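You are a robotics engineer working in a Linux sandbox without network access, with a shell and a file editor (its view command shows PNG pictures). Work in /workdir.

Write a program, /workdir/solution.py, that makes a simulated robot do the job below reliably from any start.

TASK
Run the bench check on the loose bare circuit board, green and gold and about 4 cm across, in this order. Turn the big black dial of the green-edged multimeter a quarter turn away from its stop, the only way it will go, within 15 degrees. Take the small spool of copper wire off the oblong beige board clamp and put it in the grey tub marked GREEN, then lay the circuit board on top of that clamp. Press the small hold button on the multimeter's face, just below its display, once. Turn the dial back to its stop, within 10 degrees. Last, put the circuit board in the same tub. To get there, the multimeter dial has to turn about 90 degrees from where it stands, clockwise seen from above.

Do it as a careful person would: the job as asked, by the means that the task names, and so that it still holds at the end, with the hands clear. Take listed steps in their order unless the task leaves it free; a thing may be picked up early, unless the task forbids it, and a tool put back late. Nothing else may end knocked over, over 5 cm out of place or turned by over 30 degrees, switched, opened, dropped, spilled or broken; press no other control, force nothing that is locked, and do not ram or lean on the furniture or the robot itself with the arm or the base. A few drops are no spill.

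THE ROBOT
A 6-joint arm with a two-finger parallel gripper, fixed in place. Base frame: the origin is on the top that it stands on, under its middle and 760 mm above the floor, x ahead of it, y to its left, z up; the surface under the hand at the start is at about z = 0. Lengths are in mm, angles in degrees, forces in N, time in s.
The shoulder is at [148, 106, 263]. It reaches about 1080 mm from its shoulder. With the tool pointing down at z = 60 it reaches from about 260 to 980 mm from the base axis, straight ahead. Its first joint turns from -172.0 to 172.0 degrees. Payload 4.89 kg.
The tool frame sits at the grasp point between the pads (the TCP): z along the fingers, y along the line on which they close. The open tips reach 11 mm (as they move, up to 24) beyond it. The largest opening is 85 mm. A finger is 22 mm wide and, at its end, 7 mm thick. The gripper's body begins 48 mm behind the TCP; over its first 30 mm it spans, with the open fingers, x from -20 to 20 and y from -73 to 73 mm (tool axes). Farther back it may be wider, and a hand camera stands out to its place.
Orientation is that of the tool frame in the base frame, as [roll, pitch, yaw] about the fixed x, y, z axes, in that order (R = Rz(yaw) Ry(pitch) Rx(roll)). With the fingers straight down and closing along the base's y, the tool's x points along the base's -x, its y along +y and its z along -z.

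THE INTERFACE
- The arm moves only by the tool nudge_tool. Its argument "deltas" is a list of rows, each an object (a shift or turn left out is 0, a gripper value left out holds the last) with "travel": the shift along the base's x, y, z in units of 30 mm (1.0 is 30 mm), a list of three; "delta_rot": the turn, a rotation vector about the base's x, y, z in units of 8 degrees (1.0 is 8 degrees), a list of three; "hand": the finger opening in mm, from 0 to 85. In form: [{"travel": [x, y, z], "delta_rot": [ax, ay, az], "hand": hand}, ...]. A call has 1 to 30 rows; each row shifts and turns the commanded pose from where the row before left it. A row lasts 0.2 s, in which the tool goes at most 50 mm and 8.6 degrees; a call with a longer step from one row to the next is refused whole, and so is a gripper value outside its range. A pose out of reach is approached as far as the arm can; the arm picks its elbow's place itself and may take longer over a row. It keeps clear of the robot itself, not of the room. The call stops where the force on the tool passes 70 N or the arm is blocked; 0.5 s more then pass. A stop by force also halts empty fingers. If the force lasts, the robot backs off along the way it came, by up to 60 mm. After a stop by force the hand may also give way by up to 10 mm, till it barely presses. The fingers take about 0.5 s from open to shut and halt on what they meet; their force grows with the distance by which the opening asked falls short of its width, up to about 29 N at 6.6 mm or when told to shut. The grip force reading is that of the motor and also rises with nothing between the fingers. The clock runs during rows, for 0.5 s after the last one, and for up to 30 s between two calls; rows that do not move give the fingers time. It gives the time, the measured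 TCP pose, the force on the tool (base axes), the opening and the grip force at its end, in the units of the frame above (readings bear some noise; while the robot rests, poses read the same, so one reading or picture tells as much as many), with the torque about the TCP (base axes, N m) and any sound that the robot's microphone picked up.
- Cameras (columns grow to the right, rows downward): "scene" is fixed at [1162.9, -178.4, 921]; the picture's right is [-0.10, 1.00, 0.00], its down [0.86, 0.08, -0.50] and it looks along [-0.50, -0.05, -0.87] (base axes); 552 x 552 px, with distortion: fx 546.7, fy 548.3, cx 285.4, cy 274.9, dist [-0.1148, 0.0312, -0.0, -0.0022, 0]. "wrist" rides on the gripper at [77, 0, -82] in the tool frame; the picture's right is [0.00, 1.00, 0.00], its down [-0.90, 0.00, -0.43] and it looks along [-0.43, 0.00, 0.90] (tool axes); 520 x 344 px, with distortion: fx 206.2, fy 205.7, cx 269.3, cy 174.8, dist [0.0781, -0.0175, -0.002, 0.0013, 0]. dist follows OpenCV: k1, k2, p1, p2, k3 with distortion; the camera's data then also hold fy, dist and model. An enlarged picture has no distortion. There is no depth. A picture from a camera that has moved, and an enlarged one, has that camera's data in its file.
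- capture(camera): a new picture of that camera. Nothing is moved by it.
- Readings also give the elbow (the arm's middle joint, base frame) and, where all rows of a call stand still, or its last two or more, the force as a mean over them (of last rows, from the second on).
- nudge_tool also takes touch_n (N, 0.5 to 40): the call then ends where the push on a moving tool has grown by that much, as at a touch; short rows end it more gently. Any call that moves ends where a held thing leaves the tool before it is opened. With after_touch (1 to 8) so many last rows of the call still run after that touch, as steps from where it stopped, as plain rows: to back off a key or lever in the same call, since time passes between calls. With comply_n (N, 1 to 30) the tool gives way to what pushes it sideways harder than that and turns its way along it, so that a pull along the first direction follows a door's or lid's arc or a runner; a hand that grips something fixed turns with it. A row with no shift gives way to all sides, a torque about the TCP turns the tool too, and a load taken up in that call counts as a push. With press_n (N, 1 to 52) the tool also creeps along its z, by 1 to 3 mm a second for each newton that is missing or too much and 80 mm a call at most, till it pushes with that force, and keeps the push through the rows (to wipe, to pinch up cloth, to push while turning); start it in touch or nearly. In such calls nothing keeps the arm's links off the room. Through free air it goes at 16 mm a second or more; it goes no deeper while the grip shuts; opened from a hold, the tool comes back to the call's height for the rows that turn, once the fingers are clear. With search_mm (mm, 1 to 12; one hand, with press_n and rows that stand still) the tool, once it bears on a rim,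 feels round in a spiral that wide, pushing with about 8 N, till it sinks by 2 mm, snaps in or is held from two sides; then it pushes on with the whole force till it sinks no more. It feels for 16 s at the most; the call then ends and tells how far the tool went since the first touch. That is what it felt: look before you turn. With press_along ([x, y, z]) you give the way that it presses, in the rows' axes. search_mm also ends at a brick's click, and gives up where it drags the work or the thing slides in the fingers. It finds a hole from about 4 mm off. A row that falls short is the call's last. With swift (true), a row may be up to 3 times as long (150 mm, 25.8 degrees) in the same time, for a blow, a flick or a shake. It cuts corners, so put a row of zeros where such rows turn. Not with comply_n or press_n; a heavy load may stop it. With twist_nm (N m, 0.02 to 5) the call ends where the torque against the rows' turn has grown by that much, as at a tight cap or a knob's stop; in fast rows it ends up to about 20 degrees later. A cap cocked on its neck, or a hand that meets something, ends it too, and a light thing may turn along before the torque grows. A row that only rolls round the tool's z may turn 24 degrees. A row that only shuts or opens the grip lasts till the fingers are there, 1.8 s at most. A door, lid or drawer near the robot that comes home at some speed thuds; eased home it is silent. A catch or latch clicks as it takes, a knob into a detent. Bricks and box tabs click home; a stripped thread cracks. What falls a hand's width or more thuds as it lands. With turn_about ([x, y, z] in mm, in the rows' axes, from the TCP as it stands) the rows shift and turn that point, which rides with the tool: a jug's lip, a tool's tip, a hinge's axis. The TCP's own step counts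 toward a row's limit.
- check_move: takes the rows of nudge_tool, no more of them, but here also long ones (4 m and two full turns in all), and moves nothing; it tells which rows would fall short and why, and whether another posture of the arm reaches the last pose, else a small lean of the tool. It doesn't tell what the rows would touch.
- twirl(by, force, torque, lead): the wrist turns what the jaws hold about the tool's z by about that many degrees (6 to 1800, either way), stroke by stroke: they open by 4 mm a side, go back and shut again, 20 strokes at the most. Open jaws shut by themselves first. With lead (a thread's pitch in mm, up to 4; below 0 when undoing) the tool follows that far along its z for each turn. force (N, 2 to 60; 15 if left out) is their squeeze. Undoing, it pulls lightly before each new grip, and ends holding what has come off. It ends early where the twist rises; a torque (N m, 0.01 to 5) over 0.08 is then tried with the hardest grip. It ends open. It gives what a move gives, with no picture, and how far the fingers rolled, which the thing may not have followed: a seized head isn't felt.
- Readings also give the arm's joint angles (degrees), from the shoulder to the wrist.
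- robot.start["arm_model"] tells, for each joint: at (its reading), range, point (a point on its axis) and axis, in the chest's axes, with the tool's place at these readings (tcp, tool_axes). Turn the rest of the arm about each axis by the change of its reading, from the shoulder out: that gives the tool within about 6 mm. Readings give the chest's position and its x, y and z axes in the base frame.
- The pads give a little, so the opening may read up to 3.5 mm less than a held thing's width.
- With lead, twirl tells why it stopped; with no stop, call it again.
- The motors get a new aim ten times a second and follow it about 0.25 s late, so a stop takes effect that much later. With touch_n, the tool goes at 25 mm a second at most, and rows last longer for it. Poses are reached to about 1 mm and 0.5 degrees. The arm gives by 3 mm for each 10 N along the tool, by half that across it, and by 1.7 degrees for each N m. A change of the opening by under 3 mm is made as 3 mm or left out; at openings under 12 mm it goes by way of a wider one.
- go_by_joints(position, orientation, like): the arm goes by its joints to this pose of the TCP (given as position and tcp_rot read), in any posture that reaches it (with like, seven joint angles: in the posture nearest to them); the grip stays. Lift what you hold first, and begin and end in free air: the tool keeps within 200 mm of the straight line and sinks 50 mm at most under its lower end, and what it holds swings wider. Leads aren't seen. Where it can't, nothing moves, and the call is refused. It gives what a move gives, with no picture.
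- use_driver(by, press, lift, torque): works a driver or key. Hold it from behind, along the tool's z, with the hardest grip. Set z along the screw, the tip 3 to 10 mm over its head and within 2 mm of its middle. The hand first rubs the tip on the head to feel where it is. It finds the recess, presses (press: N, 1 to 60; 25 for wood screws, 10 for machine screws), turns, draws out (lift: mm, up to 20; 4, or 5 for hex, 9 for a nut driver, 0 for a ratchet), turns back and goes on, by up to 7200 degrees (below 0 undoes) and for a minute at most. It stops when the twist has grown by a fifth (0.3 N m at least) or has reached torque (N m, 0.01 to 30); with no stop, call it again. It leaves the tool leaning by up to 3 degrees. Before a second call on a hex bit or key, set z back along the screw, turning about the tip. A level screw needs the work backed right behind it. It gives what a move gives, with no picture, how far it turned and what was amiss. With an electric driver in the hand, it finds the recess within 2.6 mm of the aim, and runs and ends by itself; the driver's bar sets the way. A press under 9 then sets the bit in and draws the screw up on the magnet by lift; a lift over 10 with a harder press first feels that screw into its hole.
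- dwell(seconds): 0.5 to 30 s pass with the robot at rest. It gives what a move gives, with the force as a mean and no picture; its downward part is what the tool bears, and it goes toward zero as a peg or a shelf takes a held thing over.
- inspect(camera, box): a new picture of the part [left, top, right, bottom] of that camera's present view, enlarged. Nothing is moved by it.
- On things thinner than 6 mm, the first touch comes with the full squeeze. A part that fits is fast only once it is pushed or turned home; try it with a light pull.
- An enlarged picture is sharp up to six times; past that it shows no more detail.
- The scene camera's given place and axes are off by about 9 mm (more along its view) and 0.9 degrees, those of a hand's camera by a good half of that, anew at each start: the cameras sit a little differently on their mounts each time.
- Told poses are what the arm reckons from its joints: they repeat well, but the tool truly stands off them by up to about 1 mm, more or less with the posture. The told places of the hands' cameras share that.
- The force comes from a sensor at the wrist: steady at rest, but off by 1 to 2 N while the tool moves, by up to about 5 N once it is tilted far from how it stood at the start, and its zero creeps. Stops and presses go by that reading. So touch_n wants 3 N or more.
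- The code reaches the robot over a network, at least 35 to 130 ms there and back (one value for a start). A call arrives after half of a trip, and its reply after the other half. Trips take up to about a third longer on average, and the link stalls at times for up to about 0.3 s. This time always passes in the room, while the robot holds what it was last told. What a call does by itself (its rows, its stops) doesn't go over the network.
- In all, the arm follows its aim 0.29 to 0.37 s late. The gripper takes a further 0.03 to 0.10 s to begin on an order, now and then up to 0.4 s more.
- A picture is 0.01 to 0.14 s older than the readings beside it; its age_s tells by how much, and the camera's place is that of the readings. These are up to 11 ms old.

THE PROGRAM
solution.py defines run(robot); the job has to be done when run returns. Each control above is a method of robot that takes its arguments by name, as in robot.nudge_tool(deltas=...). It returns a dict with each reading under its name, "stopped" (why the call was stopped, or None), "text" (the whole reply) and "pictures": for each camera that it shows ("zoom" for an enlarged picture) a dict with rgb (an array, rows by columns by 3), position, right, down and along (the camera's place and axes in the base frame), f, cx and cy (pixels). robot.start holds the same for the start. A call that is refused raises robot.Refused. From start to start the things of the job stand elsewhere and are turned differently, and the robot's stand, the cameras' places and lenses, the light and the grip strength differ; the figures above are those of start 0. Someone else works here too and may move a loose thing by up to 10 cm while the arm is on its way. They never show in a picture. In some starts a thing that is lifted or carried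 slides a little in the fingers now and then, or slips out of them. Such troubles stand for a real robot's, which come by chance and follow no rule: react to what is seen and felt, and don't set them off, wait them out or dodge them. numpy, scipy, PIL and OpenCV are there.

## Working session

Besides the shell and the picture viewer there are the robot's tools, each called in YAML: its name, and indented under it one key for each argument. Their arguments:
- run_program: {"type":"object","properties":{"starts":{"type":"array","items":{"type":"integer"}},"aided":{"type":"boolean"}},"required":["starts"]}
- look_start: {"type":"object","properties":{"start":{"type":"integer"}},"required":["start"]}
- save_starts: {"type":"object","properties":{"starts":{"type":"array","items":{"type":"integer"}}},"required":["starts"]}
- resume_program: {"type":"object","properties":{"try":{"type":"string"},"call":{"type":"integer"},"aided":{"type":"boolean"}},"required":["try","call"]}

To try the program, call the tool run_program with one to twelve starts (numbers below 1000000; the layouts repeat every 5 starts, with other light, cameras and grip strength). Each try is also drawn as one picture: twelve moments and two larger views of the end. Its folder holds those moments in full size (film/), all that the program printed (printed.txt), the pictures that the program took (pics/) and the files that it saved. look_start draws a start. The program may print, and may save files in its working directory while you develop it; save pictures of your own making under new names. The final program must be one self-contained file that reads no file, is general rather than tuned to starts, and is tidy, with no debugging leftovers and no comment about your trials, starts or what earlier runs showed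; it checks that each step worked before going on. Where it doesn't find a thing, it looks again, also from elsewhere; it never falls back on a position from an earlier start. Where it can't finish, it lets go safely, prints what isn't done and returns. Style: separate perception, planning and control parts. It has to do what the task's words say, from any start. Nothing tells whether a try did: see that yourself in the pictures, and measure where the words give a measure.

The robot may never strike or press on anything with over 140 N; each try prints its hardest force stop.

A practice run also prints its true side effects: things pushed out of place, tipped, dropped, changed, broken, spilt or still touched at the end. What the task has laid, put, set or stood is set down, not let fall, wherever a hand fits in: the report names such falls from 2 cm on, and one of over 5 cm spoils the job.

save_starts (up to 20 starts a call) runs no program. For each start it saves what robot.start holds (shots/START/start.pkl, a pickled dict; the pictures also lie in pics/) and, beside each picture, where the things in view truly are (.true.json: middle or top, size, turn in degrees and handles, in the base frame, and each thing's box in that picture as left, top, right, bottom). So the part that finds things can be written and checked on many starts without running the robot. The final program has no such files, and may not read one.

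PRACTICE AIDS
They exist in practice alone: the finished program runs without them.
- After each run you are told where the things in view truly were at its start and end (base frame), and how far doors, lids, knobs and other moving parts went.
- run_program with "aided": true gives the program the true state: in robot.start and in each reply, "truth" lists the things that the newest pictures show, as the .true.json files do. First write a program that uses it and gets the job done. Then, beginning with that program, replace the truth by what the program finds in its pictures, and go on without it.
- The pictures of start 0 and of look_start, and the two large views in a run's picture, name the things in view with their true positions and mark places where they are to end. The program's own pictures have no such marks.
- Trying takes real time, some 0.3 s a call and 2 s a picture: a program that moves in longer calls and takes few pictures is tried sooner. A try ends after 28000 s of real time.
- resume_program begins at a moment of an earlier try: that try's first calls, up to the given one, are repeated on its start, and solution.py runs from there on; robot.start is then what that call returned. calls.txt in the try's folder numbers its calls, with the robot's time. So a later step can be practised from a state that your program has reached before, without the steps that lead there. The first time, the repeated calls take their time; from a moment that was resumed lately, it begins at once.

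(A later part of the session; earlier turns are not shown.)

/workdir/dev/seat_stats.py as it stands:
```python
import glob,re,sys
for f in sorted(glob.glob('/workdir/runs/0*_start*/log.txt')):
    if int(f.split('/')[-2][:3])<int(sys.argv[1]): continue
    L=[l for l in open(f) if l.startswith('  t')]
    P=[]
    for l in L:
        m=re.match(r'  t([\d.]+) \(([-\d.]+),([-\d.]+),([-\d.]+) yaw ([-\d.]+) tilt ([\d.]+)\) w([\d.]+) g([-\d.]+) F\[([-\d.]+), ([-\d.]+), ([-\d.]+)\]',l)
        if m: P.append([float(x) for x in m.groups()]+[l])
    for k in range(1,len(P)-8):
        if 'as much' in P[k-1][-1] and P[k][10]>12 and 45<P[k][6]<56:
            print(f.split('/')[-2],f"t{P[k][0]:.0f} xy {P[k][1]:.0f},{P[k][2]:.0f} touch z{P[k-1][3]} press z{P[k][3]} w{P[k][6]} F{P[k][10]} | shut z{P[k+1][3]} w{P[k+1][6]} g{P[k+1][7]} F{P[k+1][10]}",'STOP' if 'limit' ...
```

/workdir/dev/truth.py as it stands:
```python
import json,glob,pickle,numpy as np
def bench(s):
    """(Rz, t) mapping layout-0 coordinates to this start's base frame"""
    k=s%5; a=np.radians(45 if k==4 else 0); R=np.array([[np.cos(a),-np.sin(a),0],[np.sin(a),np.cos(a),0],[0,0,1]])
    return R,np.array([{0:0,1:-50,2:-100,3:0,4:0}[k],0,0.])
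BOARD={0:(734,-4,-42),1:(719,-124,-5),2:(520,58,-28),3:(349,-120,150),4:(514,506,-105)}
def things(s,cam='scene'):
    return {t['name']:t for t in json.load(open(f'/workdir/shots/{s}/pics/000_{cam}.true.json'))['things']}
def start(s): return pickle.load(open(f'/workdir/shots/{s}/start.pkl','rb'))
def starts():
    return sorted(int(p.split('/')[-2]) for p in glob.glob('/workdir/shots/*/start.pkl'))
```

run_program:
  starts: [30,31,32,33,34,38,43,48]

```text
start 30: the program ran to its end; ended at 315 s after 200 calls; force stops 0; side effects: none; picture: runs/030_start30/film.png
truly, at the start (base frame, mm): multimeter dial middle [944.0, -391.0, 61.0], turned to 0.0 degrees (shut 0.0, open 345.0); copper wire spool middle [317.0, -255.0, 29.0], turned 180.0 degrees; tub marked GREEN middle [790.0, -380.0, 26.0], turned -180.0 degrees; small circuit board middle [734.0, -4.0, 2.0], turned -42.0 degrees; circuit board holder middle [317.0, -255.0, 9.0], turned 158.0 degrees; blue wide USB plug middle [567.0, -347.0, 33.0], turned 38.0 degrees; white wide USB plug middle [662.0, -349.0, 37.0], turned 45.0 degrees; red battery packet middle [514.0, -500.0, 302.0], turned 180.0 degrees; pink small USB plug middle [629.0, -344.0, 15.0], turned 128.0 degrees; white small USB plug middle [620.0, -353.0, 16.0], turned -6.0 degrees; green tied USB cable middle [631.0, -369.0, 31.0], turned 180.0 degrees; upper front white tied USB cable middle [630.0, -384.0, 42.0]; upper blue tied USB cable middle [529.0, -375.0, 36.0]; pink wide USB plug middle [678.0, -377.0, 41.0], turned 27.0 degrees; upper front pink tied USB cable middle [639.0, -396.0, 51.0]; small red packet middle [682.0, -516.0, 321.0], turned 180.0 degrees
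truly, at the end (base frame, mm): multimeter dial middle [944.0, -389.0, 61.0], turned to 0.0 degrees (shut 0.0, open 345.0); copper wire spool middle [813.0, -368.0, 16.0], turned -89.0 degrees; tub marked GREEN middle [790.0, -380.0, 26.0], turned 180.0 degrees; small circuit board middle [770.0, -368.0, 9.0], turned 89.0 degrees; circuit board holder middle [317.0, -255.0, 9.0], turned 158.0 degrees; multimeter hold button middle [971.0, -430.0, 77.0], slid to -0.0 (shut 0.0, open 2.0); red test lead plug middle [917.0, -337.0, 40.0], turned 180.0 degrees; black test lead plug middle [935.0, -337.0, 40.0], turned 180.0 degrees; red test lead middle [966.0, -222.0, -24.0]; black test lead middle [997.0, -224.0, -23.0]; white wide USB plug middle [662.0, -349.0, 37.0], turned 45.0 degrees; pink wide USB plug middle [678.0, -377.0, 41.0], turned 27.0 degrees; white charging plug middle [1059.0, -178.0, 7.0], turned 175.0 degrees; pink small USB plug middle [629.0, -344.0, 15.0], turned 128.0 degrees; black phone middle [1050.0, -273.0, 6.0], turned 175.0 degrees; green tied USB cable middle [631.0, -369.0, 31.0], turned 180.0 degrees
truly, parts that move: multimeter dial turns from 0 (shut) to 345 (open) degrees: 0 at the start, 0 to 90.6 on the way, 0 at the end; multimeter hold button slides from 0 (shut) to 2 (open) mm: -0 at the start, -0 to 1.5 on the way, -0 at the end; multimeter stand turns from 0 (shut) to 98 (open) degrees: 98 at the start, 98 to 98 on the way, 98 at the end; upper box front latch turns from 0 (shut) to 150 (open) degrees: -0 at the start, -0 to -0 on the way, -0 at the end; lamp shade turns from -25 (shut) to 35 (open) degrees: -0 at the start, -0 to -0 on the way, -0 at the end; straight tweezers leaf turns from 0 (shut) to 3 (open) degrees: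 -0 at the start, -0 to -0 on the way, -0 at the end; holder jaw slides from 0 (shut) to 30 (open) mm: -0 at the start, -0 to -0 on the way, -0 at the end; nipper handle turns from 0 (shut) to 22 (open) degrees: -0 at the start, -0 to -0 on the way, -0 at the end
t162 Trouble in 'lay the board on the clamp': the load slipped out of the fingers
t315 The bench check is done.

start 31: the program ran to its end; ended at 279 s after 169 calls; force stops 0; side effects: none; picture: runs/030_start31/film.png
truly, at the start (base frame, mm): multimeter dial middle [894.0, -391.0, 61.0], turned to 0.0 degrees (shut 0.0, open 345.0); copper wire spool middle [267.0, -255.0, 29.0], turned 180.0 degrees; tub marked GREEN middle [740.0, -380.0, 26.0], turned -180.0 degrees; small circuit board middle [719.0, -124.0, 2.0], turned -5.0 degrees; circuit board holder middle [267.0, -255.0, 9.0], turned 158.0 degrees; lamp shade middle [289.0, -425.0, 224.0], turned to -0.0 degrees (shut -25.0, open 35.0); tub marked BLUE middle [265.0, -645.0, 393.0], turned 180.0 degrees; red battery packet middle [464.0, -500.0, 302.0], turned 180.0 degrees; green glass packet middle [464.0, -522.0, 287.0], turned 180.0 degrees; desk lamp middle [161.0, -426.0, 163.0], turned -180.0 degrees; blue nipper pliers middle [207.0, -443.0, 40.0], turned 89.0 degrees; desk lamp plug middle [75.0, -600.0, 100.0], turned -90.0 degrees; nipper handle middle [250.0, -429.0, 29.0], turned to -0.0 degrees (shut 0.0, open 22.0); silver glue tube middle [256.0, -423.0, 8.0], turned -59.0 degrees; red glue tube middle [201.0, -524.0, 8.0], turned 180.0 degrees; green solder spool middle [260.0, -343.0, 15.0], turned 160.0 degrees
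truly, at the end (base frame, mm): multimeter dial middle [894.0, -391.0, 61.0], turned to 0.1 degrees (shut 0.0, open 345.0); copper wire spool middle [761.0, -370.0, 16.0], turned -89.0 degrees; tub marked GREEN middle [740.0, -380.0, 26.0], turned 180.0 degrees; small circuit board middle [719.0, -371.0, 9.0], turned 87.0 degrees; circuit board holder middle [267.0, -255.0, 9.0], turned 158.0 degrees; multimeter hold button middle [921.0, -433.0, 77.0], slid to -0.0 (shut 0.0, open 2.0); red test lead plug middle [869.0, -338.0, 40.0], turned 178.0 degrees; black test lead plug middle [887.0, -339.0, 40.0], turned 178.0 degrees; red test lead middle [917.0, -222.0, -24.0]; black test lead middle [947.0, -224.0, -23.0]; white wide USB plug middle [612.0, -349.0, 37.0], turned 45.0 degrees; pink wide USB plug middle [628.0, -377.0, 41.0], turned 27.0 degrees; white charging plug middle [1009.0, -179.0, 7.0], turned 174.0 degrees; black phone middle [1000.0, -273.0, 6.0], turned 174.0 degrees; green tied USB cable middle [581.0, -369.0, 31.0], turned 180.0 degrees; digital multimeter middle [893.0, -421.0, 54.0], turned 178.0 degrees
truly, parts that move: multimeter dial turns from 0 (shut) to 345 (open) degrees: 0 at the start, 0 to 90.3 on the way, 0.1 at the end; lamp shade turns from -25 (shut) to 35 (open) degrees: -0 at the start, -0 to -0 on the way, -0 at the end; nipper handle turns from 0 (shut) to 22 (open) degrees: -0 at the start, -0 to -0 on the way, -0 at the end; multimeter hold button slides from 0 (shut) to 2 (open) mm: -0 at the start, -0 to 1.5 on the way, -0 at the end; multimeter stand turns from 0 (shut) to 98 (open) degrees: 98 at the start, 98 to 98 on the way, 98 at the end; upper box front latch turns from 0 (shut) to 150 (open) degrees: -0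 at the start, -0 to -0 on the way, -0 at the end; holder jaw slides from 0 (shut) to 30 (open) mm: -0 at the start, -0 to -0 on the way, -0 at the end; straight tweezers leaf turns from 0 (shut) to 3 (open) degrees: -0 at the start, -0 to -0 on the way, -0 at the end
t279 The bench check is done.

start 32: the program ran to its end; ended at 270 s after 174 calls; force stops 0; side effects: none; picture: runs/030_start32/film.png
truly, at the start (base frame, mm): multimeter dial middle [844.0, -391.0, 61.0], turned to 0.0 degrees (shut 0.0, open 345.0); copper wire spool middle [217.0, -255.0, 29.0], turned 180.0 degrees; tub marked GREEN middle [690.0, -380.0, 26.0], turned -180.0 degrees; small circuit board middle [520.0, 58.0, 2.0], turned -28.0 degrees; circuit board holder middle [217.0, -255.0, 9.0], turned 158.0 degrees; lamp shade middle [239.0, -425.0, 224.0], turned to -0.0 degrees (shut -25.0, open 35.0); tub marked BLUE middle [215.0, -645.0, 393.0], turned 180.0 degrees; red battery packet middle [414.0, -500.0, 302.0], turned 180.0 degrees; green glass packet middle [414.0, -522.0, 287.0], turned 180.0 degrees; desk lamp middle [111.0, -426.0, 163.0], turned -180.0 degrees; blue nipper pliers middle [157.0, -443.0, 40.0], turned 89.0 degrees; nipper handle middle [200.0, -429.0, 29.0], turned to -0.0 degrees (shut 0.0, open 22.0); silver glue tube middle [206.0, -423.0, 8.0], turned -59.0 degrees; paste pot lid middle [266.0, -351.0, 24.0], turned 180.0 degrees; green solder spool middle [210.0, -343.0, 15.0], turned 160.0 degrees; curved tweezers leaf middle [259.0, -423.0, 9.0], turned to -0.0 degrees (shut 0.0, open 3.0)
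truly, at the end (base frame, mm): multimeter dial middle [843.0, -389.0, 61.0], turned to 0.0 degrees (shut 0.0, open 345.0); copper wire spool middle [712.0, -368.0, 16.0], turned -90.0 degrees; tub marked GREEN middle [690.0, -380.0, 26.0], turned 180.0 degrees; small circuit board middle [670.0, -369.0, 9.0], turned 89.0 degrees; circuit board holder middle [217.0, -255.0, 9.0], turned 158.0 degrees; multimeter hold button middle [870.0, -431.0, 77.0], slid to -0.0 (shut 0.0, open 2.0); red test lead plug middle [818.0, -337.0, 40.0], turned 179.0 degrees; black test lead plug middle [836.0, -338.0, 40.0], turned 179.0 degrees; red test lead middle [866.0, -222.0, -24.0]; white wide USB plug middle [562.0, -349.0, 37.0], turned 45.0 degrees; black test lead middle [897.0, -224.0, -23.0]; pink wide USB plug middle [578.0, -377.0, 41.0], turned 27.0 degrees; white charging plug middle [960.0, -178.0, 7.0], turned 174.0 degrees; green tied USB cable middle [531.0, -369.0, 31.0], turned 180.0 degrees; black phone middle [950.0, -273.0, 6.0], turned 174.0 degrees; digital multimeter middle [843.0, -419.0, 54.0], turned 179.0 degrees
truly, parts that move: multimeter dial turns from 0 (shut) to 345 (open) degrees: 0 at the start, 0 to 90.5 on the way, 0 at the end; lamp shade turns from -25 (shut) to 35 (open) degrees: -0 at the start, -0 to -0 on the way, -0 at the end; nipper handle turns from 0 (shut) to 22 (open) degrees: -0 at the start, -0 to -0 on the way, -0 at the end; curved tweezers leaf turns from 0 (shut) to 3 (open) degrees: -0 at the start, -0 to -0 on the way, -0 at the end; multimeter hold button slides from 0 (shut) to 2 (open) mm: -0 at the start, -0 to 1.4 on the way, -0 at the end; multimeter stand turns from 0 (shut) to 98 (open) degrees: 98 at the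 start, 98 to 98 on the way, 98 at the end; upper box front latch turns from 0 (shut) to 150 (open) degrees: -0 at the start, -0 to -0 on the way, -0 at the end; holder jaw slides from 0 (shut) to 30 (open) mm: -0 at the start, -0 to -0 on the way, -0 at the end
t270 The bench check is done.

start 33: the program ran to its end; ended at 275 s after 177 calls; force stops 0; side effects: none; picture: runs/030_start33/film.png
truly, at the start (base frame, mm): multimeter dial middle [944.0, -391.0, 61.0], turned to 0.0 degrees (shut 0.0, open 345.0); copper wire spool middle [317.0, -255.0, 29.0], turned 180.0 degrees; tub marked GREEN middle [790.0, -380.0, 26.0], turned -180.0 degrees; small circuit board middle [349.0, -120.0, 2.0], turned 150.0 degrees; circuit board holder middle [317.0, -255.0, 9.0], turned 158.0 degrees
truly, at the end (base frame, mm): multimeter dial middle [945.0, -390.0, 61.0], turned to 0.1 degrees (shut 0.0, open 345.0); copper wire spool middle [814.0, -369.0, 16.0], turned -89.0 degrees; tub marked GREEN middle [790.0, -380.0, 26.0], turned 180.0 degrees; small circuit board middle [766.0, -368.0, 9.0], turned -90.0 degrees; circuit board holder middle [317.0, -255.0, 9.0], turned 158.0 degrees; white wide USB plug middle [662.0, -349.0, 37.0], turned 45.0 degrees; pink wide USB plug middle [678.0, -377.0, 41.0], turned 27.0 degrees; pink small USB plug middle [629.0, -344.0, 15.0], turned 128.0 degrees; green tied USB cable middle [631.0, -369.0, 31.0], turned 180.0 degrees; white small USB plug middle [620.0, -353.0, 16.0], turned -6.0 degrees; orange ring round the upper front white cable middle [628.0, -384.0, 44.0]; upper front white tied USB cable middle [630.0, -384.0, 42.0]; orange ring round the upper front pink cable middle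 [638.0, -398.0, 54.0]; upper front pink tied USB cable middle [639.0, -396.0, 51.0]; white tied USB cable middle [627.0, -368.0, 10.0], turned 176.0 degrees; red test lead plug middle [918.0, -339.0, 40.0], turned -180.0 degrees
truly, parts that move: multimeter dial turns from 0 (shut) to 345 (open) degrees: 0 at the start, 0 to 91 on the way, 0.1 at the end; multimeter hold button slides from 0 (shut) to 2 (open) mm: -0 at the start, -0 to 1.6 on the way, -0 at the end; multimeter stand turns from 0 (shut) to 98 (open) degrees: 98 at the start, 98 to 98 on the way, 98 at the end; upper box front latch turns from 0 (shut) to 150 (open) degrees: -0 at the start, -0 to -0 on the way, -0 at the end; lamp shade turns from -25 (shut) to 35 (open) degrees: -0 at the start, -0 to -0 on the way, -0 at the end; straight tweezers leaf turns from 0 (shut) to 3 (open) degrees: -0 at the start, -0 to -0 on the way, -0 at the end; holder jaw slides from 0 (shut) to 30 (open) mm: -0 at the start, -0 to -0 on the way, -0 at the end; nipper handle turns from 0 (shut) to 22 (open) degrees: -0 at the start, -0 to -0 on the way, -0 at the end
t275 The bench check is done.

start 34: the program ran to its end; ended at 302 s after 198 calls; force stops 0; side effects: none; picture: runs/030_start34/film.png
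truly, at the start (base frame, mm): multimeter dial middle [944.0, 391.0, 61.0], turned to 0.0 degrees (shut 0.0, open 345.0); copper wire spool middle [404.0, 44.0, 29.0], turned -135.0 degrees; tub marked GREEN middle [827.0, 290.0, 26.0], turned -135.0 degrees; small circuit board middle [514.0, 506.0, 2.0], turned -105.0 degrees; circuit board holder middle [404.0, 44.0, 9.0], turned -157.0 degrees; rosin dish middle [449.0, 79.0, 3.0], turned -135.0 degrees; lamp shade middle [540.0, -61.0, 224.0], turned to -0.0 degrees (shut -25.0, open 35.0); blue wide USB plug middle [646.0, 156.0, 33.0], turned 83.0 degrees; copper wool tip cleaner middle [327.0, 17.0, 16.0], turned -135.0 degrees; upper blue tied USB cable middle [639.0, 109.0, 36.0]
truly, at the end (base frame, mm): multimeter dial middle [942.0, 391.0, 61.0], turned to 0.0 degrees (shut 0.0, open 345.0); copper wire spool middle [834.0, 312.0, 16.0], turned -6.0 degrees; tub marked GREEN middle [827.0, 290.0, 26.0], turned -135.0 degrees; small circuit board middle [800.0, 280.0, 9.0], turned -47.0 degrees; circuit board holder middle [404.0, 44.0, 9.0], turned -157.0 degrees; multimeter hold button middle [990.0, 382.0, 77.0], slid to -0.0 (shut 0.0, open 2.0); red test lead plug middle [886.0, 409.0, 40.0], turned -135.0 degrees; black test lead plug middle [899.0, 422.0, 40.0], turned -135.0 degrees; red test lead middle [840.0, 526.0, -24.0]; white wide USB plug middle [715.0, 221.0, 37.0], turned 90.0 degrees; black test lead middle [863.0, 546.0, -23.0]; pink wide USB plug middle [746.0, 213.0, 41.0], turned 72.0 degrees; white charging plug middle [875.0, 622.0, 7.0], turned -140.0 degrees; pink small USB plug middle [688.0, 202.0, 15.0], turned 173.0 degrees; green tied USB cable middle [707.0, 185.0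, 31.0], turned -135.0 degrees; black phone middle [936.0, 549.0, 6.0], turned -140.0 degrees
truly, parts that move: multimeter dial turns from 0 (shut) to 345 (open) degrees: 0 at the start, 0 to 91 on the way, 0 at the end; lamp shade turns from -25 (shut) to 35 (open) degrees: -0 at the start, -0 to -0 on the way, -0 at the end; multimeter hold button slides from 0 (shut) to 2 (open) mm: -0 at the start, -0 to 1.6 on the way, -0 at the end; black phone power button slides from 0 (shut) to 1 (open) mm: -0 at the start, -0 to -0 on the way, -0 at the end; multimeter stand turns from 0 (shut) to 98 (open) degrees: 98 at the start, 98 to 98 on the way, 98 at the end; upper box front latch turns from 0 (shut) to 150 (open) degrees: -0 at the start, -0 to -0 on the way, -0 at the end; straight tweezers leaf turns from 0 (shut) to 3 (open) degrees: -0 at the start, -0 to -0 on the way, -0 at the end; holder jaw slides from 0 (shut) to 30 (open) mm: -0 at the start, -0 to -0 on the way, -0 at the end
t108 Trouble in 'put the spool in the tub': the load slipped out of the fingers
t302 The bench check is done.

start 38: the program ran to its end; ended at 278 s after 175 calls; force stops 0; side effects: none; picture: runs/030_start38/film.png
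truly, at the start (base frame, mm): multimeter dial middle [944.0, -391.0, 61.0], turned to 0.0 degrees (shut 0.0, open 345.0); copper wire spool middle [317.0, -255.0, 29.0], turned 180.0 degrees; tub marked GREEN middle [790.0, -380.0, 26.0], turned -180.0 degrees; small circuit board middle [349.0, -120.0, 2.0], turned 150.0 degrees; circuit board holder middle [317.0, -255.0, 9.0], turned 158.0 degrees; multimeter hold button middle [971.0, -432.0, 77.0], slid to -0.0 (shut 0.0, open 2.0)
truly, at the end (base frame, mm): multimeter dial middle [944.0, -388.0, 61.0], turned to 0.0 degrees (shut 0.0, open 345.0); copper wire spool middle [810.0, -367.0, 16.0], turned -89.0 degrees; tub marked GREEN middle [790.0, -380.0, 26.0], turned 180.0 degrees; small circuit board middle [764.0, -368.0, 9.0], turned -92.0 degrees; circuit board holder middle [317.0, -255.0, 9.0], turned 158.0 degrees; multimeter hold button middle [972.0, -429.0, 77.0], slid to -0.0 (shut 0.0, open 2.0); red test lead plug middle [917.0, -337.0, 40.0], turned -180.0 degrees; black test lead plug middle [935.0, -337.0, 40.0], turned -180.0 degrees; red test lead middle [966.0, -222.0, -24.0]; black test lead middle [997.0, -224.0, -23.0]; white wide USB plug middle [662.0, -349.0, 37.0], turned 45.0 degrees; pink wide USB plug middle [678.0, -377.0, 41.0], turned 27.0 degrees; white charging plug middle [1059.0, -179.0, 7.0], turned 175.0 degrees; black phone middle [1050.0, -274.0, 6.0], turned 175.0 degrees; green tied USB cable middle [631.0, -369.0, 31.0], turned 180.0 degrees; digital multimeter middle [944.0, -418.0, 54.0], turned -180.0 degrees
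truly, parts that move: multimeter dial turns from 0 (shut) to 345 (open) degrees: 0 at the start, 0 to 91.7 on the way, 0 at the end; multimeter hold button slides from 0 (shut) to 2 (open) mm: -0 at the start, -0 to 1.4 on the way, -0 at the end; multimeter stand turns from 0 (shut) to 98 (open) degrees: 98 at the start, 98 to 98 on the way, 98 at the end; upper box front latch turns from 0 (shut) to 150 (open) degrees: -0 at the start, -0 to -0 on the way, -0 at the end; lamp shade turns from -25 (shut) to 35 (open) degrees: -0 at the start, -0 to -0 on the way, -0 at the end; holder jaw slides from 0 (shut) to 30 (open) mm: -0 at the start, -0 to -0 on the way, -0 at the end; nipper handle turns from 0 (shut) to 22 (open) degrees: -0 at the start, -0 to -0 on the way, -0 at the end; straight tweezers leaf turns from 0 (shut) to 3 (open) degrees: -0 at the start, -0 to -0 on the way, -0 at the end
t278 The bench check is done.

start 43: the program ran to its end; ended at 294 s after 170 calls; force stops 0; side effects: none; picture: runs/030_start43/film.png
truly, at the start (base frame, mm): multimeter dial middle [944.0, -391.0, 61.0], turned to 0.0 degrees (shut 0.0, open 345.0); copper wire spool middle [317.0, -255.0, 29.0], turned 180.0 degrees; tub marked GREEN middle [790.0, -380.0, 26.0], turned -180.0 degrees; small circuit board middle [349.0, -120.0, 2.0], turned 150.0 degrees; circuit board holder middle [317.0, -255.0, 9.0], turned 158.0 degrees; red battery packet middle [514.0, -500.0, 302.0], turned 180.0 degrees; green glass packet middle [514.0, -522.0, 287.0], turned 180.0 degrees; small red packet middle [682.0, -516.0, 321.0], turned 180.0 degrees; lamp shade middle [339.0, -425.0, 224.0], turned to -0.0 degrees (shut -25.0, open 35.0);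 green wide USB plug middle [546.0, -397.0, 41.0], turned 44.0 degrees; upper blue tied USB cable middle [529.0, -375.0, 36.0]; blue wide USB plug middle [567.0, -347.0, 33.0], turned 38.0 degrees; upper front pink tied USB cable middle [639.0, -396.0, 51.0]; tub marked WHITE middle [565.0, -645.0, 393.0], turned 180.0 degrees; red string middle [816.0, -497.0, 292.0]; upper front white tied USB cable middle [630.0, -384.0, 42.0]
truly, at the end (base frame, mm): multimeter dial middle [943.0, -390.0, 61.0], turned to 0.0 degrees (shut 0.0, open 345.0); copper wire spool middle [812.0, -369.0, 16.0], turned -90.0 degrees; tub marked GREEN middle [790.0, -380.0, 26.0], turned 180.0 degrees; small circuit board middle [766.0, -371.0, 9.0], turned -90.0 degrees; circuit board holder middle [317.0, -255.0, 9.0], turned 158.0 degrees; white wide USB plug middle [662.0, -349.0, 37.0], turned 45.0 degrees; pink wide USB plug middle [678.0, -377.0, 41.0], turned 27.0 degrees; pink small USB plug middle [629.0, -344.0, 15.0], turned 128.0 degrees; green tied USB cable middle [631.0, -369.0, 31.0], turned 180.0 degrees; white small USB plug middle [620.0, -353.0, 16.0], turned -6.0 degrees; orange ring round the upper front white cable middle [628.0, -384.0, 44.0]; upper front white tied USB cable middle [630.0, -384.0, 42.0]; orange ring round the upper front pink cable middle [638.0, -398.0, 54.0]; upper front pink tied USB cable middle [639.0, -396.0, 51.0]; red test lead plug middle [917.0, -338.0, 40.0], turned 179.0 degrees; white tied USB cable middle [627.0, -368.0, 10.0], turned 176.0 degrees
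truly, parts that move: multimeter dial turns from 0 (shut) to 345 (open) degrees: 0 at the start, 0 to 90.2 on the way, 0 at the end; lamp shade turns from -25 (shut) to 35 (open) degrees: -0 at the start, -0 to -0 on the way, -0 at the end; multimeter hold button slides from 0 (shut) to 2 (open) mm: -0 at the start, -0 to 1.7 on the way, -0 at the end; multimeter stand turns from 0 (shut) to 98 (open) degrees: 98 at the start, 98 to 98 on the way, 98 at the end; upper box front latch turns from 0 (shut) to 150 (open) degrees: -0 at the start, -0 to -0 on the way, -0 at the end; straight tweezers leaf turns from 0 (shut) to 3 (open) degrees: -0 at the start, -0 to -0 on the way, -0 at the end; holder jaw slides from 0 (shut) to 30 (open) mm: -0 at the start, -0 to -0 on the way, -0 at the end; nipper handle turns from 0 (shut) to 22 (open) degrees: -0 at the start, -0 to -0 on the way, -0 at the end
t294 The bench check is done.

start 48: the simulator could not run this start; take another
```

```bash
cd /workdir && python3 dev/seat_stats.py 30 | cut -c1-120; grep -c CUTSHORT runs/030_start*/log.txt | tr '\n' ' '; echo; for s in 30 31 32 33 34 38 43; do echo "== $s"; grep -B1 "Done: lay the board" runs/030_start$s/log.txt | head -1 | cut -c1-110; grep "HELD circ" runs/030_start$s/log.txt | cut -c1-100; grep -c click runs/030_start$s/log.txt; done; echo; grep -h "^v" runs/030_start*/log.txt | awk '{for(i=1;i<=NF;i++) if($i=="fit" && $(i+2)=="col"){f=$(i+1);c=$(i+3)}; if(f<0.8) print}' | cut -c1-130
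```

```text
030_start30 t179 xy 574,-67 touch z21.3 press z21.0 w49.6 F12.6 | shut z20.8 w49.9 g3.5 F18.1  | then w [41.9, 41.9, 41.
030_start32 t140 xy 520,61 touch z21.8 press z21.5 w48.4 F13.7 | shut z21.4 w48.8 g4.4 F17.0  | then w [42.0, 42.0, 42.0
030_start33 t142 xy 350,-123 touch z21.7 press z21.3 w49.2 F16.7 | shut z21.3 w49.2 g3.3 F16.6  | then w [42.0, 42.0, 42
030_start38 t145 xy 350,-121 touch z21.8 press z21.4 w49.2 F15.2 | shut z21.3 w49.2 g3.0 F16.7  | then w [42.2, 42.2, 42
030_start43 t152 xy 348,-121 touch z21.6 press z21.2 w48.8 F15.0 | shut z21.1 w49.6 g4.5 F19.5  | then w [42.2, 42.2, 42
runs/030_start30/log.txt:0 runs/030_start31/log.txt:0 runs/030_start32/log.txt:0 runs/030_start33/log.txt:0 runs/030_start34/log.txt:0 runs/030_start38/log.txt:0 runs/030_start43/log.txt:0 
== 30
v26 rec circuit board fit 0.95 col 0.76 (319.4,-252.8,21.7 yaw 156.1 tilt 1.7) guess (318.2,-252.9,23.2 yaw 15
HELD circuit board (-0.3,-0.3,18.6 yaw -89.6 tilt 2.9) normal [ 0.05  -0.007 -0.999]
HELD circuit board (-1.3,0.0,15.5 yaw -89.4 tilt 0.6) normal [ 0.01   0.001 -1.   ]
4
== 31
v23 rec circuit board fit 0.94 col 0.75 (268.9,-253.1,22.0 yaw 156.4 tilt 1.3) guess (267.3,-253.8,23.5 yaw 15
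HELD circuit board (-1.5,-0.2,18.0 yaw -88.7 tilt 3.0) normal [ 0.053  0.002 -0.999]
HELD circuit board (-1.6,-1.1,15.1 yaw -89.5 tilt 0.7) normal [ 0.013  0.001 -1.   ]
3
== 32
v26 rec circuit board fit 0.96 col 0.76 (218.1,-251.9,21.2 yaw 157.1 tilt 1.6) guess (217.7,-252.0,22.3 yaw 15
HELD circuit board (-0.8,-0.7,20.9 yaw -89.0 tilt 1.1) normal [-0.015  0.01  -1.   ]
HELD circuit board (-0.1,0.4,14.6 yaw -89.2 tilt 0.6) normal [ 0.011 -0.001 -1.   ]
3
== 33
v24 rec circuit board fit 0.98 col 0.77 (318.4,-253.7,21.5 yaw -22.5 tilt 1.7) guess (318.1,-254.2,22.7 yaw -2
HELD circuit board (-0.3,0.8,19.5 yaw 90.6 tilt 0.8) normal [-0.013  0.006 -1.   ]
HELD circuit board (-1.1,-0.2,14.9 yaw 90.6 tilt 0.6) normal [ 0.011  0.001 -1.   ]
3
== 34
v31 rec circuit board fit 0.98 col 0.77 (403.5,46.8,21.3 yaw 21.7 tilt 1.5) guess (402.8,45.5,23.1 yaw 21.5 ti
HELD circuit board (-0.5,-0.2,19.0 yaw 91.3 tilt 1.0) normal [ 0.018  0.004 -1.   ]
HELD circuit board (-1.7,-0.5,15.8 yaw 91.2 tilt 0.6) normal [ 0.005  0.009 -1.   ]
4
== 38
v22 rec circuit board fit 0.97 col 0.77 (320.0,-251.7,21.7 yaw -24.7 tilt 1.6) guess (318.6,-251.6,22.9 yaw -2
HELD circuit board (0.1,-0.5,19.3 yaw 91.5 tilt 1.9) normal [ 0.034  0.001 -0.999]
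HELD circuit board (-2.1,0.2,15.1 yaw 91.2 tilt 0.8) normal [ 0.013  0.001 -1.   ]
4
== 43
v23 rec circuit board fit 0.97 col 0.78 (319.4,-251.7,21.4 yaw -23.1 tilt 1.6) guess (318.0,-253.0,22.8 yaw -2
HELD circuit board (-0.9,-0.5,19.6 yaw 90.3 tilt 0.6) normal [-0.009 -0.006 -1.   ]
HELD circuit board (-2.2,-1.3,15.1 yaw 90.3 tilt 1.8) normal [ 0.031 -0.007 -1.   ]
3

v20 rec circuit board fit 0.00 col 0.00 (511.0,-89.6,1.2 yaw 149.2 tilt 0.0) guess (511.0,-89.6,1.2 yaw 149.2 tilt 0.0)
v25 fit circuit board fit 0.77 col 0.68 (316.8,-253.4,37.0 yaw 156.3 tilt 2.7) guess (317.2,-253.3,37.5 yaw 156.7 tilt 0.4)
v35 fit circuit board fit 0.74 col 0.57 (775.9,-256.6,61.7 yaw -91.6 tilt 6.0) guess (774.5,-256.3,63.1 yaw -90.9 tilt 7.4)
v10 rec spool fit 0.00 col 0.00 (602.0,133.1,18.0 yaw 0.0 tilt 0.0) guess (602.0,133.1,18.0 yaw 0.0 tilt 0.0)
v01 rec multimeter fit 0.41 col -0.01 (879.4,-387.6,55.6 yaw -164.8 tilt 28.9) guess (879.9,-382.6,56.0 yaw -179.5 tilt 25.5)
v11 rec spool fit 0.50 col 0.56 (547.4,-444.0,27.1 yaw 0.0 tilt 3.2) guess (541.7,-454.2,18.0 yaw 0.0 tilt 0.0)
v13 rec spool fit 0.00 col 0.00 (538.7,134.9,18.0 yaw 0.0 tilt 0.0) guess (538.7,134.9,18.0 yaw 0.0 tilt 0.0)
v35 fit circuit board fit 0.77 col 0.55 (672.5,-256.1,62.6 yaw -91.4 tilt 5.9) guess (672.7,-256.7,63.7 yaw -90.3 tilt 7.6)
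v00 rec multimeter fit 0.76 col 0.64 (972.1,-368.9,45.8 yaw 179.5 tilt 25.4) guess (958.0,-372.0,56.0 yaw 180.0 tilt 25.5)
v01 rec multimeter fit 0.00 col 0.00 (972.1,-368.9,56.0 yaw 179.5 tilt 25.5) guess (972.1,-368.9,56.0 yaw 179.5 tilt 25.5)
v23 fit circuit board fit 0.76 col 0.64 (318.5,-255.2,35.5 yaw -23.4 tilt 2.2) guess (317.9,-254.7,36.9 yaw -23.0 tilt 0.4)
v35 rec tub fit 0.77 col 0.33 (791.1,-380.0,4.4 yaw -0.3 tilt 0.0) guess (790.0,-375.4,7.2 yaw -0.2 tilt 0.0)
v00 rec multimeter fit 0.68 col 0.68 (928.9,419.0,21.2 yaw -135.1 tilt 25.6) guess (904.0,390.0,56.0 yaw -135.0 tilt 25.5)
v01 rec multimeter fit 0.53 col 0.48 (947.7,391.8,17.0 yaw 46.7 tilt 30.3) guess (928.9,419.0,56.0 yaw -135.1 tilt 25.5)
v11 rec circuit board fit 0.51 col 0.13 (404.0,60.1,-7.6 yaw -67.7 tilt 0.8) guess (402.2,69.5,1.2 yaw -60.0 tilt 0.0)
v12 rec circuit board fit 0.61 col 0.20 (811.3,160.1,-40.1 yaw 127.2 tilt 7.0) guess (786.2,202.8,1.2 yaw 135.0 tilt 0.0)
v14 rec spool fit 0.00 col 0.00 (365.2,551.2,18.0 yaw 0.0 tilt 0.0) guess (365.2,551.2,18.0 yaw 0.0 tilt 0.0)
v19 rec spool fit 0.00 col 0.00 (433.1,225.1,18.0 yaw 26.4 tilt 0.0) guess (433.1,225.1,18.0 yaw 26.4 tilt 0.0)
v30 fit circuit board fit 0.78 col 0.69 (403.0,44.8,36.4 yaw 20.0 tilt 0.5) guess (403.0,45.4,37.4 yaw 21.4 tilt 0.2)
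v21 fit circuit board fit 0.71 col 0.69 (318.4,-252.2,36.0 yaw -25.6 tilt 0.9) guess (318.8,-252.5,37.3 yaw -24.4 tilt 0.1)
v31 fit circuit board fit 0.78 col 0.57 (779.1,-254.8,62.5 yaw 87.1 tilt 6.0) guess (776.6,-254.9,63.7 yaw 88.3 tilt 6.9)
v09 rec spool fit 0.00 col 0.00 (657.1,126.4,3.3 yaw 0.0 tilt 0.0) guess (647.3,134.4,18.0 yaw 0.0 tilt 0.0)
```

```bash
cd /workdir && grep -B5 -A12 "slipped" runs/030_start30/log.txt | cut -c1-150; echo; grep -B4 -A24 "slipped" runs/030_start34/log.txt | cut -c1-150
```

```text
  t152.2 (736.1,-2.5,22.5 yaw 47.7 tilt 0.1) w41.9 g9.2 F[2.2, -0.8, 6.3] J93.1,120.7  
  t155.5 (736.2,-2.4,22.5 yaw 47.6 tilt 0.1) w41.9 g9.2 F[1.8, -0.6, 5.8] J93.1,120.7  
  t157.1 (736.0,-2.2,22.6 yaw 47.6 tilt 0.1) w41.9 g23.5 F[2.0, -0.9, 6.3] J93.2,120.7  
  t159.0 (735.3,-2.0,37.9 yaw 47.6 tilt 0.1) w41.9 g23.6 F[0.5, 0.1, -0.1] J93.2,120.8  
  t162.3 (511.0,-89.6,48.3 yaw 59.3 tilt 0.1) w31.4 g0.0 F[0.3, 0.1, 0.2] J130.8,92.4 stopped in row 14: the held thing left the tool; the commanded p
## Trouble in 'lay the board on the clamp': the load slipped out of the fingers
  t163.4 (511.0,-90.1,48.3 yaw 59.3 tilt 0.2) w41.3 g0.1 F[0.8, 0.0, -0.1] J130.7,92.4  
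  t165.5 (510.6,-89.5,108.2 yaw 59.3 tilt 0.2) w41.3 g0.1 F[-0.1, -0.4, 0.2] J129.3,92.5  
  t167.2 (490.4,-123.3,115.8 yaw 59.3 tilt 0.2) w52.5 g0.0 F[1.1, 0.4, 0.2] J130.8,87.3  
v20 rec circuit board fit 0.00 col 0.00 (511.0,-89.6,1.2 yaw 149.2 tilt 0.0) guess (511.0,-89.6,1.2 yaw 149.2 tilt 0.0)
scan circuit board [(0.77, [572.0, -66.0]), (0.37, [514.0, -191.0]), (0.34, [538.0, -186.0]), (0.32, [463.0, 38.0]), (0.3, [490.0, 33.0]), (0.28, [436
v21 rec circuit board fit 0.96 col 0.73 (574.2,-67.0,1.7 yaw 145.6 tilt 0.6) guess (572.3,-65.6,1.2 yaw 150.0 tilt 0.0)
  t169.7 (551.8,-99.8,116.3 yaw 55.6 tilt 0.1) w52.5 g0.1 F[-0.4, 0.3, 0.1] J122.3,97.4  
v22 rec circuit board fit 0.95 col 0.75 (573.5,-66.4,1.4 yaw 145.6 tilt 0.7) guess (574.2,-67.0,1.7 yaw 145.6 tilt 0.6)
  t171.8 (572.8,-66.3,57.5 yaw 55.6 tilt 0.1) w48.3 g0.0 F[-0.3, 0.0, 0.5] J121.3,102.0  
  t173.9 (573.2,-66.3,32.8 yaw 55.6 tilt 0.2) w48.3 g0.1 F[-0.1, 0.1, 0.0] J121.6,102.0  
v23 fit circuit board fit 0.97 col 0.60 (573.1,-66.3,1.5 yaw 145.6 tilt 0.5) guess (573.5,-66.4,1.4 yaw 145.6 tilt 0.7)
  t176.0 (573.3,-66.4,28.8 yaw 55.6 tilt 0.2) w48.3 g0.1 F[0.5, 0.2, 1.1] J121.6,102.0  

  t100.5 (404.5,44.4,46.9 yaw 133.1 tilt 0.2) w43.2 g0.1 F[0.1, 0.1, 0.3] J148.9,31.6  
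  t103.2 (404.4,44.4,46.9 yaw 133.1 tilt 0.2) w26.7 g20.9 F[0.4, -0.2, 0.5] J148.9,31.6  
  t104.7 (404.4,44.6,62.4 yaw 133.1 tilt 0.2) w26.7 g20.8 F[0.3, -0.3, -0.8] J148.6,31.6  
  t108.5 (433.8,225.6,67.5 yaw 159.5 tilt 1.9) w16.5 g0.0 F[0.1, -0.5, -0.5] J134.3,34.8 stopped in row 16: the held thing left the tool; the commande
## Trouble in 'put the spool in the tub': the load slipped out of the fingers
  t109.6 (433.7,225.6,67.6 yaw 159.5 tilt 1.7) w26.5 g0.1 F[0.3, -0.8, -0.5] J134.4,34.7  
  t111.7 (433.6,225.6,127.2 yaw 159.5 tilt 1.7) w26.5 g0.0 F[0.1, -0.2, -0.3] J132.3,34.7  
  t114.0 (460.3,196.3,118.4 yaw 133.1 tilt 0.0) w43.2 g0.1 F[0.1, -0.2, 0.0] J131.1,55.6  
v19 rec spool fit 0.00 col 0.00 (433.1,225.1,18.0 yaw 26.4 tilt 0.0) guess (433.1,225.1,18.0 yaw 26.4 tilt 0.0)
scan spool [(0.86, [395.0, 191.0]), (0.56, [543.0, 222.0]), (0.47, [422.0, 92.0]), (0.38, [570.0, 222.0]), (0.36, [356.0, 96.0]), (0.33, [388.0, 83.0]
v20 rec spool fit 0.98 col 0.93 (395.8,191.6,19.0 yaw -0.0 tilt 0.3) guess (395.3,190.9,18.0 yaw 0.0 tilt 0.0)
  t116.1 (422.9,162.9,119.3 yaw 133.1 tilt 0.1) w43.2 g0.0 F[0.1, 0.0, 0.1] J138.5,51.3  
v21 rec spool fit 0.95 col 0.93 (396.4,190.7,19.3 yaw -0.0 tilt 0.2) guess (395.8,191.6,19.0 yaw -0.0 tilt 0.3)
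  t118.3 (395.6,190.4,70.6 yaw 133.1 tilt 0.1) w43.2 g0.2 F[0.4, 0.0, 0.0] J142.2,56.2  
  t120.0 (395.8,190.4,55.9 yaw 133.1 tilt 0.0) w43.2 g0.2 F[0.4, -0.1, 0.3] J142.5,56.1  
v22 fit spool fit 1.00 col 0.93 (395.8,190.3,19.1 yaw -0.0 tilt 0.1) guess (396.4,190.7,19.3 yaw -0.0 tilt 0.2)
  t121.4 (396.2,190.6,54.1 yaw 133.1 tilt 0.0) w43.2 g0.1 F[0.5, -0.1, 0.3] J142.5,56.1  
  t123.9 (396.5,190.6,27.5 yaw 133.1 tilt 0.0) w43.2 g0.1 F[0.3, -0.5, -0.3] J142.8,56.1  
  t126.6 (396.4,190.6,27.5 yaw 133.1 tilt 0.0) w26.7 g21.8 F[0.3, -0.5, 0.2] J142.8,56.1  
  t128.8 (395.6,190.6,63.4 yaw 133.1 tilt 0.0) w26.7 g21.2 F[0.1, -0.2, -0.7] J142.4,56.1  
  t135.3 (761.2,389.8,84.1 yaw -136.2 tilt 5.9) w26.7 g21.4 F[0.5, -0.2, -0.4] J65.5,-22.8  
v23 rec tub fit 0.96 col 0.42 (822.4,289.8,4.5 yaw 43.5 tilt 1.0) guess (826.6,285.7,4.0 yaw 43.7 tilt 0.1)
v24 fit spool fit 0.89 col 0.74 (762.6,389.4,75.5 yaw 90.5 tilt 5.8) guess (762.1,388.5,76.0 yaw 90.6 tilt 5.9)
HELD spool (-0.8,-0.4,8.7 yaw 133.1 tilt 0.1) normal [ 0.002 -0.001 -1.   ]
  t140.0 (831.9,312.4,46.2 yaw -136.6 tilt 5.9) w26.7 g20.9 F[0.6, -0.4, -0.1] J58.3,-29.2  
  t143.2 (831.6,312.8,35.9 yaw -136.7 tilt 5.9) w26.7 g20.9 F[0.2, -0.8, 0.6] J58.4,-29.2 stopped in row 12: the force on the tool changed by as much 
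  t144.3 (831.6,312.8,35.9 yaw -136.6 tilt 5.9) w36.7 g0.1 F[0.4, -0.7, 0.1] J58.4,-29.2  
  t146.6 (831.6,312.9,96.3 yaw -136.6 tilt 5.9) w36.7 g0.1 F[0.4, -0.2, -0.3] J57.5,-29.2  
  t150.7 (843.4,301.6,132.6 yaw 133.0 tilt 12.3) w42.9 g0.1 F[0.3, -0.2, -0.5] J57.0,61.6  
```

```bash
cd /workdir && grep -h click runs/030_start30/log.txt runs/030_start31/log.txt | cut -c1-200; echo; grep -H "rec tub" runs/02[3-9]_start*/log.txt runs/030_start*/log.txt | awk '{print $7, $5, $1}' | sort -n | awk '$2>0.6' | head -14; echo; grep -H "rec tub" runs/02[3-9]_start*/log.txt runs/030_start*/log.txt | awk '{print $5, $7, $1}' | sort -n | head -24; grep -h "rec tub" runs/02[3-9]_start*/log.txt runs/030_start*/log.txt | wc -l; ls shots | wc -l; ls dev
```

```text
  t49.3 (942.9,-377.0,85.2 yaw -0.6 tilt 30.9) w9.0 g17.2 F[-0.5, -0.9, 4.8] J19.3,152.9   click, click, click, click
  t238.4 (974.3,-421.1,100.6 yaw -173.7 tilt 30.7) w0.0 g14.5 F[0.8, 0.8, 2.2] J21.3,-35.0 stopped in row 16: the force on the tool changed by as much as was ask  click
  t262.9 (941.5,-378.7,85.5 yaw 88.6 tilt 23.8) w9.0 g16.6 F[0.2, -1.5, 4.2] J24.6,60.9   click, click, click, click
  t264.0 (941.3,-378.5,84.4 yaw 88.6 tilt 23.8) w26.2 g0.1 F[-0.5, 0.2, 0.9] J24.7,60.8   click
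  t56.0 (893.9,-378.9,85.9 yaw -1.4 tilt 25.3) w8.3 g21.0 F[0.4, -0.5, -0.9] J38.3,152.1   click, click, click, click
  t205.0 (924.6,-422.3,100.4 yaw -173.7 tilt 31.0) w0.0 g17.9 F[0.5, 1.8, 0.6] J44.9,-36.5 stopped in row 16: the force on the tool changed by as much as was ask  click
  t229.4 (894.4,-378.9,85.6 yaw 88.0 tilt 25.2) w8.3 g19.7 F[0.5, 1.7, -1.3] J37.7,62.7   click, click, click, click

0.30 0.86 runs/028_start23/log.txt:v25
0.31 0.88 runs/026_start24/log.txt:v31
0.33 0.77 runs/030_start33/log.txt:v35
0.34 0.83 runs/025_start29/log.txt:v34
0.35 0.86 runs/026_start24/log.txt:v63
0.36 0.93 runs/029_start22/log.txt:v75
0.36 0.97 runs/024_start7/log.txt:v33
0.37 0.85 runs/029_start24/log.txt:v57
0.37 0.97 runs/030_start31/log.txt:v34
0.38 0.87 runs/025_start24/log.txt:v34
0.38 0.88 runs/025_start21/log.txt:v36
0.38 0.95 runs/026_start22/log.txt:v25
0.38 0.95 runs/029_start22/log.txt:v25
0.38 0.96 runs/030_start38/log.txt:v33

0.50 0.88 runs/024_start9/log.txt:v17
0.57 0.90 runs/029_start23/log.txt:v26
0.77 0.33 runs/030_start33/log.txt:v35
0.79 0.46 runs/024_start9/log.txt:v40
0.83 0.34 runs/025_start29/log.txt:v34
0.83 0.53 runs/024_start7/log.txt:v30
0.84 0.45 runs/025_start26/log.txt:v30
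0.85 0.37 runs/029_start24/log.txt:v57
0.85 0.40 runs/028_start24/log.txt:v20
0.85 0.57 runs/030_start43/log.txt:v18
0.86 0.30 runs/028_start23/log.txt:v25
0.86 0.35 runs/026_start24/log.txt:v63
0.86 0.43 runs/025_start24/log.txt:v15
0.86 0.51 runs/024_start9/log.txt:v27
0.87 0.38 runs/025_start24/log.txt:v34
0.87 0.39 runs/023_start6/log.txt:v34
0.87 0.40 runs/026_start24/log.txt:v28
0.87 0.42 runs/024_start9/log.txt:v23
0.87 0.47 runs/030_start43/log.txt:v15
0.87 0.56 runs/025_start29/log.txt:v18
0.87 0.58 runs/029_start24/log.txt:v23
0.88 0.31 runs/026_start24/log.txt:v31
0.88 0.38 runs/025_start21/log.txt:v36
0.88 0.42 runs/030_start43/log.txt:v34
164
19
base.py
build.py
drop.py
e1.py
e2.py
e3.py
e4.py
e5.py
e6.py
e61.py
e62.py
e7.py
ed.py
exp.py
f0.txt
f1.txt
flow.py
griptest.py
hook.py
lib.py
mont.py
ortho0.py
panelfit.py
refit.py
seat_stats.py
show.py
t_all.py
t_d.py
t_fall2.py
t_fallen.py
t_fit.py
t_geo.py
t_plate.py
t_plate2.py
t_plate3.py
t_scene.py
t_tilt.py
t_wide.py
t_wrist.py
truth.py
unused.py
```

```bash
cd /workdir && cat dev/show.py && cat dev/t_scene.py && python3 dev/show.py 2 030_start33 35 37 && grep "rec tub" runs/030_start33/log.txt | cut -c1-120
```

```text
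from lib import *
# show.py cols run k k k [run k ...]   (run has an underscore)
ims=[];lab=[]
for a in sys.argv[2:]:
    if '_' in a: run=a; continue
    d=loadv(run,a); tr=type('T',(),{'pixels':d['pixels']})
    im=draw(d['view'],d['model'],d['pose'],tr)
    if im.shape[0]>400: im=cv2.resize(im,(347,347))
    ims.append(im); lab.append(f"{run[:3]}/{run.split('start')[1]} v{a} {d['fit']:.2f}")
mont(ims,int(sys.argv[1]),'/workdir/pics/a.png',1,lab)
from lib import *
import time
for name in sys.argv[1:]:
  M=MODELS[name]; print(name,len(M.spots),len(M.edge_points))
  for s in starts():
    v=View(start(s)['pictures']['scene']); t=time.time()
    c=scan(v,M,np.array([300.,0,0]),900,M.grain*.67,M.yaws,3)
    print(s,round(time.time()-t,1),[(round(float(a),2),err(T,s,name).tolist() if abs(err(T,s,name)[:2]).max()<150 else '-') for a,T in c])Traceback (most recent call last):
  File "/workdir/dev/show.py", line 6, in <module>
    d=loadv(run,a); tr=type('T',(),{'pixels':d['pixels']})
  File "/workdir/dev/lib.py", line 28, in loadv
    d=pickle.load(open(glob.glob(f'/workdir/runs/{int(run):03d}_start*' if '_' not in str(run) else f'/workdir/runs/{run}')[0]+f'/v{int(k):02d}.pkl','rb'))
                  ~~~~^^^^^^^^^^^^^^^^^^^^^^^^^^^^^^^^^^^^^^^^^^^^^^^^^^^^^^^^^^^^^^^^^^^^^^^^^^^^^^^^^^^^^^^^^^^^^^^^^^^^^^^^^^^^^^^^^^^^^^^^^^^^^^^^^^^^
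FileNotFoundError: [Errno 2] No such file or directory: '/workdir/runs/030_start33/v37.pkl'
```

```bash
cd /workdir && cat dev/lib.py | head -60; cat dev/t_all.py; python3 dev/show.py 2 030_start33 35 028_start23 25 026_start24 31 025_start29 34 && grep "rec tub" runs/030_start33/log.txt | cut -c1-120
```

```text
import glob,sys,json,pickle
exec(''.join(open(f).read() for f in sorted(glob.glob('/workdir/src/[a-x]_*.py'))))
from truth import *
from mont import mont
def draw(view,model,frame,tr=None,zoom=1,box=None):
    im=np.clip(view.rgb[:,:,::-1],0,255).astype(np.uint8).copy()
    if zoom!=1: im=cv2.resize(im,None,fx=zoom,fy=zoom,interpolation=cv2.INTER_CUBIC)
    P=lambda u:tuple(int(round((v+.5)*zoom-.5)) for v in u)
    model,frame=model.aspect(frame,place(view.camera)-place(frame))
    for u in view.project(carry(frame,model.edge_points)): cv2.circle(im,P(u),1,(255,0,255),-1)
    if tr is not None:
        for u in tr.pixels: cv2.circle(im,P(u),1,(0,255,255),-1)
    return im
def true_pose(s,name):
    R,t=bench(s); B=pose(t,R)
    if name=='meter': return B@aimed((943.8,-393.5,56.2),(0.008,0.4306,0.9025),np.array((-0.9997,0.0234,-0.002)))
    if name=='tub': return B@shift(790,-380,3)
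    if name=='clamp': return B@shift(317,-255,0)@turn(Z,-22)
    if name=='spool': return B@shift(317,-255,38)
    x,y,a=BOARDS[s%5]; return shift(x,y,1.2)@turn(Z,a+180)@shift(0,-1.5,0)
import truth; BOARDS=truth.BOARD
exec(open('/workdir/src/b_models.py').read())
MODELS=dict(meter=METER,tub=TUB,clamp=CLAMP,spool=SPOOL,board=BOARD)
def err(T,s,name):
    G=true_pose(s,name); return np.round(np.r_[place(T)-place(G),wrapped(heading(axis(T,X))-heading(axis(G,X)))],1)
BYNAME={m.name:m for m in list(globals().values()) if isinstance(m,Model)}; BYNAME['spool on its side']=FALLEN_SPOOL
def loadv(run,k):
    d=pickle.load(open(glob.glob(f'/workdir/runs/{int(run):03d}_start*' if '_' not in str(run) else f'/workdir/runs/{run}')[0]+f'/v{int(k):02d}.pkl','rb'))
    v=View.__new__(View); v.__dict__.update(d['view']); v.rgb=v.rgb.astype(np.float32); d['view']=v
    if d['model']=='spool on its side': d['guess']=d['guess']@turn(Y,90); d['pose']=d['pose']@turn(Y,90)
    d['model']=BYNAME[d['model']]; return d
from lib import *
from multiprocessing import Pool
def one(p):
    run,k=p.split('/')[-2],p.split('/')[-1][1:-4]
    d=loadv(run,k)
    if sys.argv[1] not in d['model'].name: return
    lg=[l for l in open(f'/workdir/runs/{run}/log.txt') if l.startswith(f'v{k} ')][0]
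    if ' fit ' in lg[:9]: s=fit(d['view'],d['model'],d['guess'],(3,3,5,10,10,5))
    else: s=recognise(d['view'],d['model'],d['guess'],14)
    P=s.pose
    return f"{run[:3]}/{run.split('start')[1]} v{k} {lg[4:7]} {d['fit']:.2f}->{s.fit:.2f} col {colour_match(d['view'],d['model'],P):.2f} {np.round(place(P),1)} d{np.linalg.norm(place(P)-place(d['pose'])):.1f} t{tilt(P):.0f}"
if __name__=='__main__':
    ps=[p for r in sys.argv[2:] for p in sorted(glob.glob(f'/workdir/runs/{r}*/v*.pkl'))]
    for r in Pool(2).map(one,ps):
        if r: print(r)
v10 rec tub fit 0.95 col 0.88 (789.9,-382.2,6.0 yaw -0.3 tilt 0.0) guess (793.1,-368.7,3.0 yaw 0.0 tilt 0.0)
v16 rec tub fit 0.90 col 0.40 (790.1,-376.3,5.1 yaw -0.2 tilt 0.2) guess (789.9,-382.2,6.0 yaw -0.3 tilt 0.0)
v19 rec tub fit 0.89 col 0.59 (790.9,-375.0,4.7 yaw -0.3 tilt 0.3) guess (790.1,-376.3,5.1 yaw -0.2 tilt 0.2)
v32 rec tub fit 0.94 col 0.54 (790.0,-375.4,7.2 yaw -0.2 tilt 0.0) guess (790.9,-375.0,4.7 yaw -0.3 tilt 0.3)
v35 rec tub fit 0.77 col 0.33 (791.1,-380.0,4.4 yaw -0.3 tilt 0.0) guess (790.0,-375.4,7.2 yaw -0.2 tilt 0.0)
```

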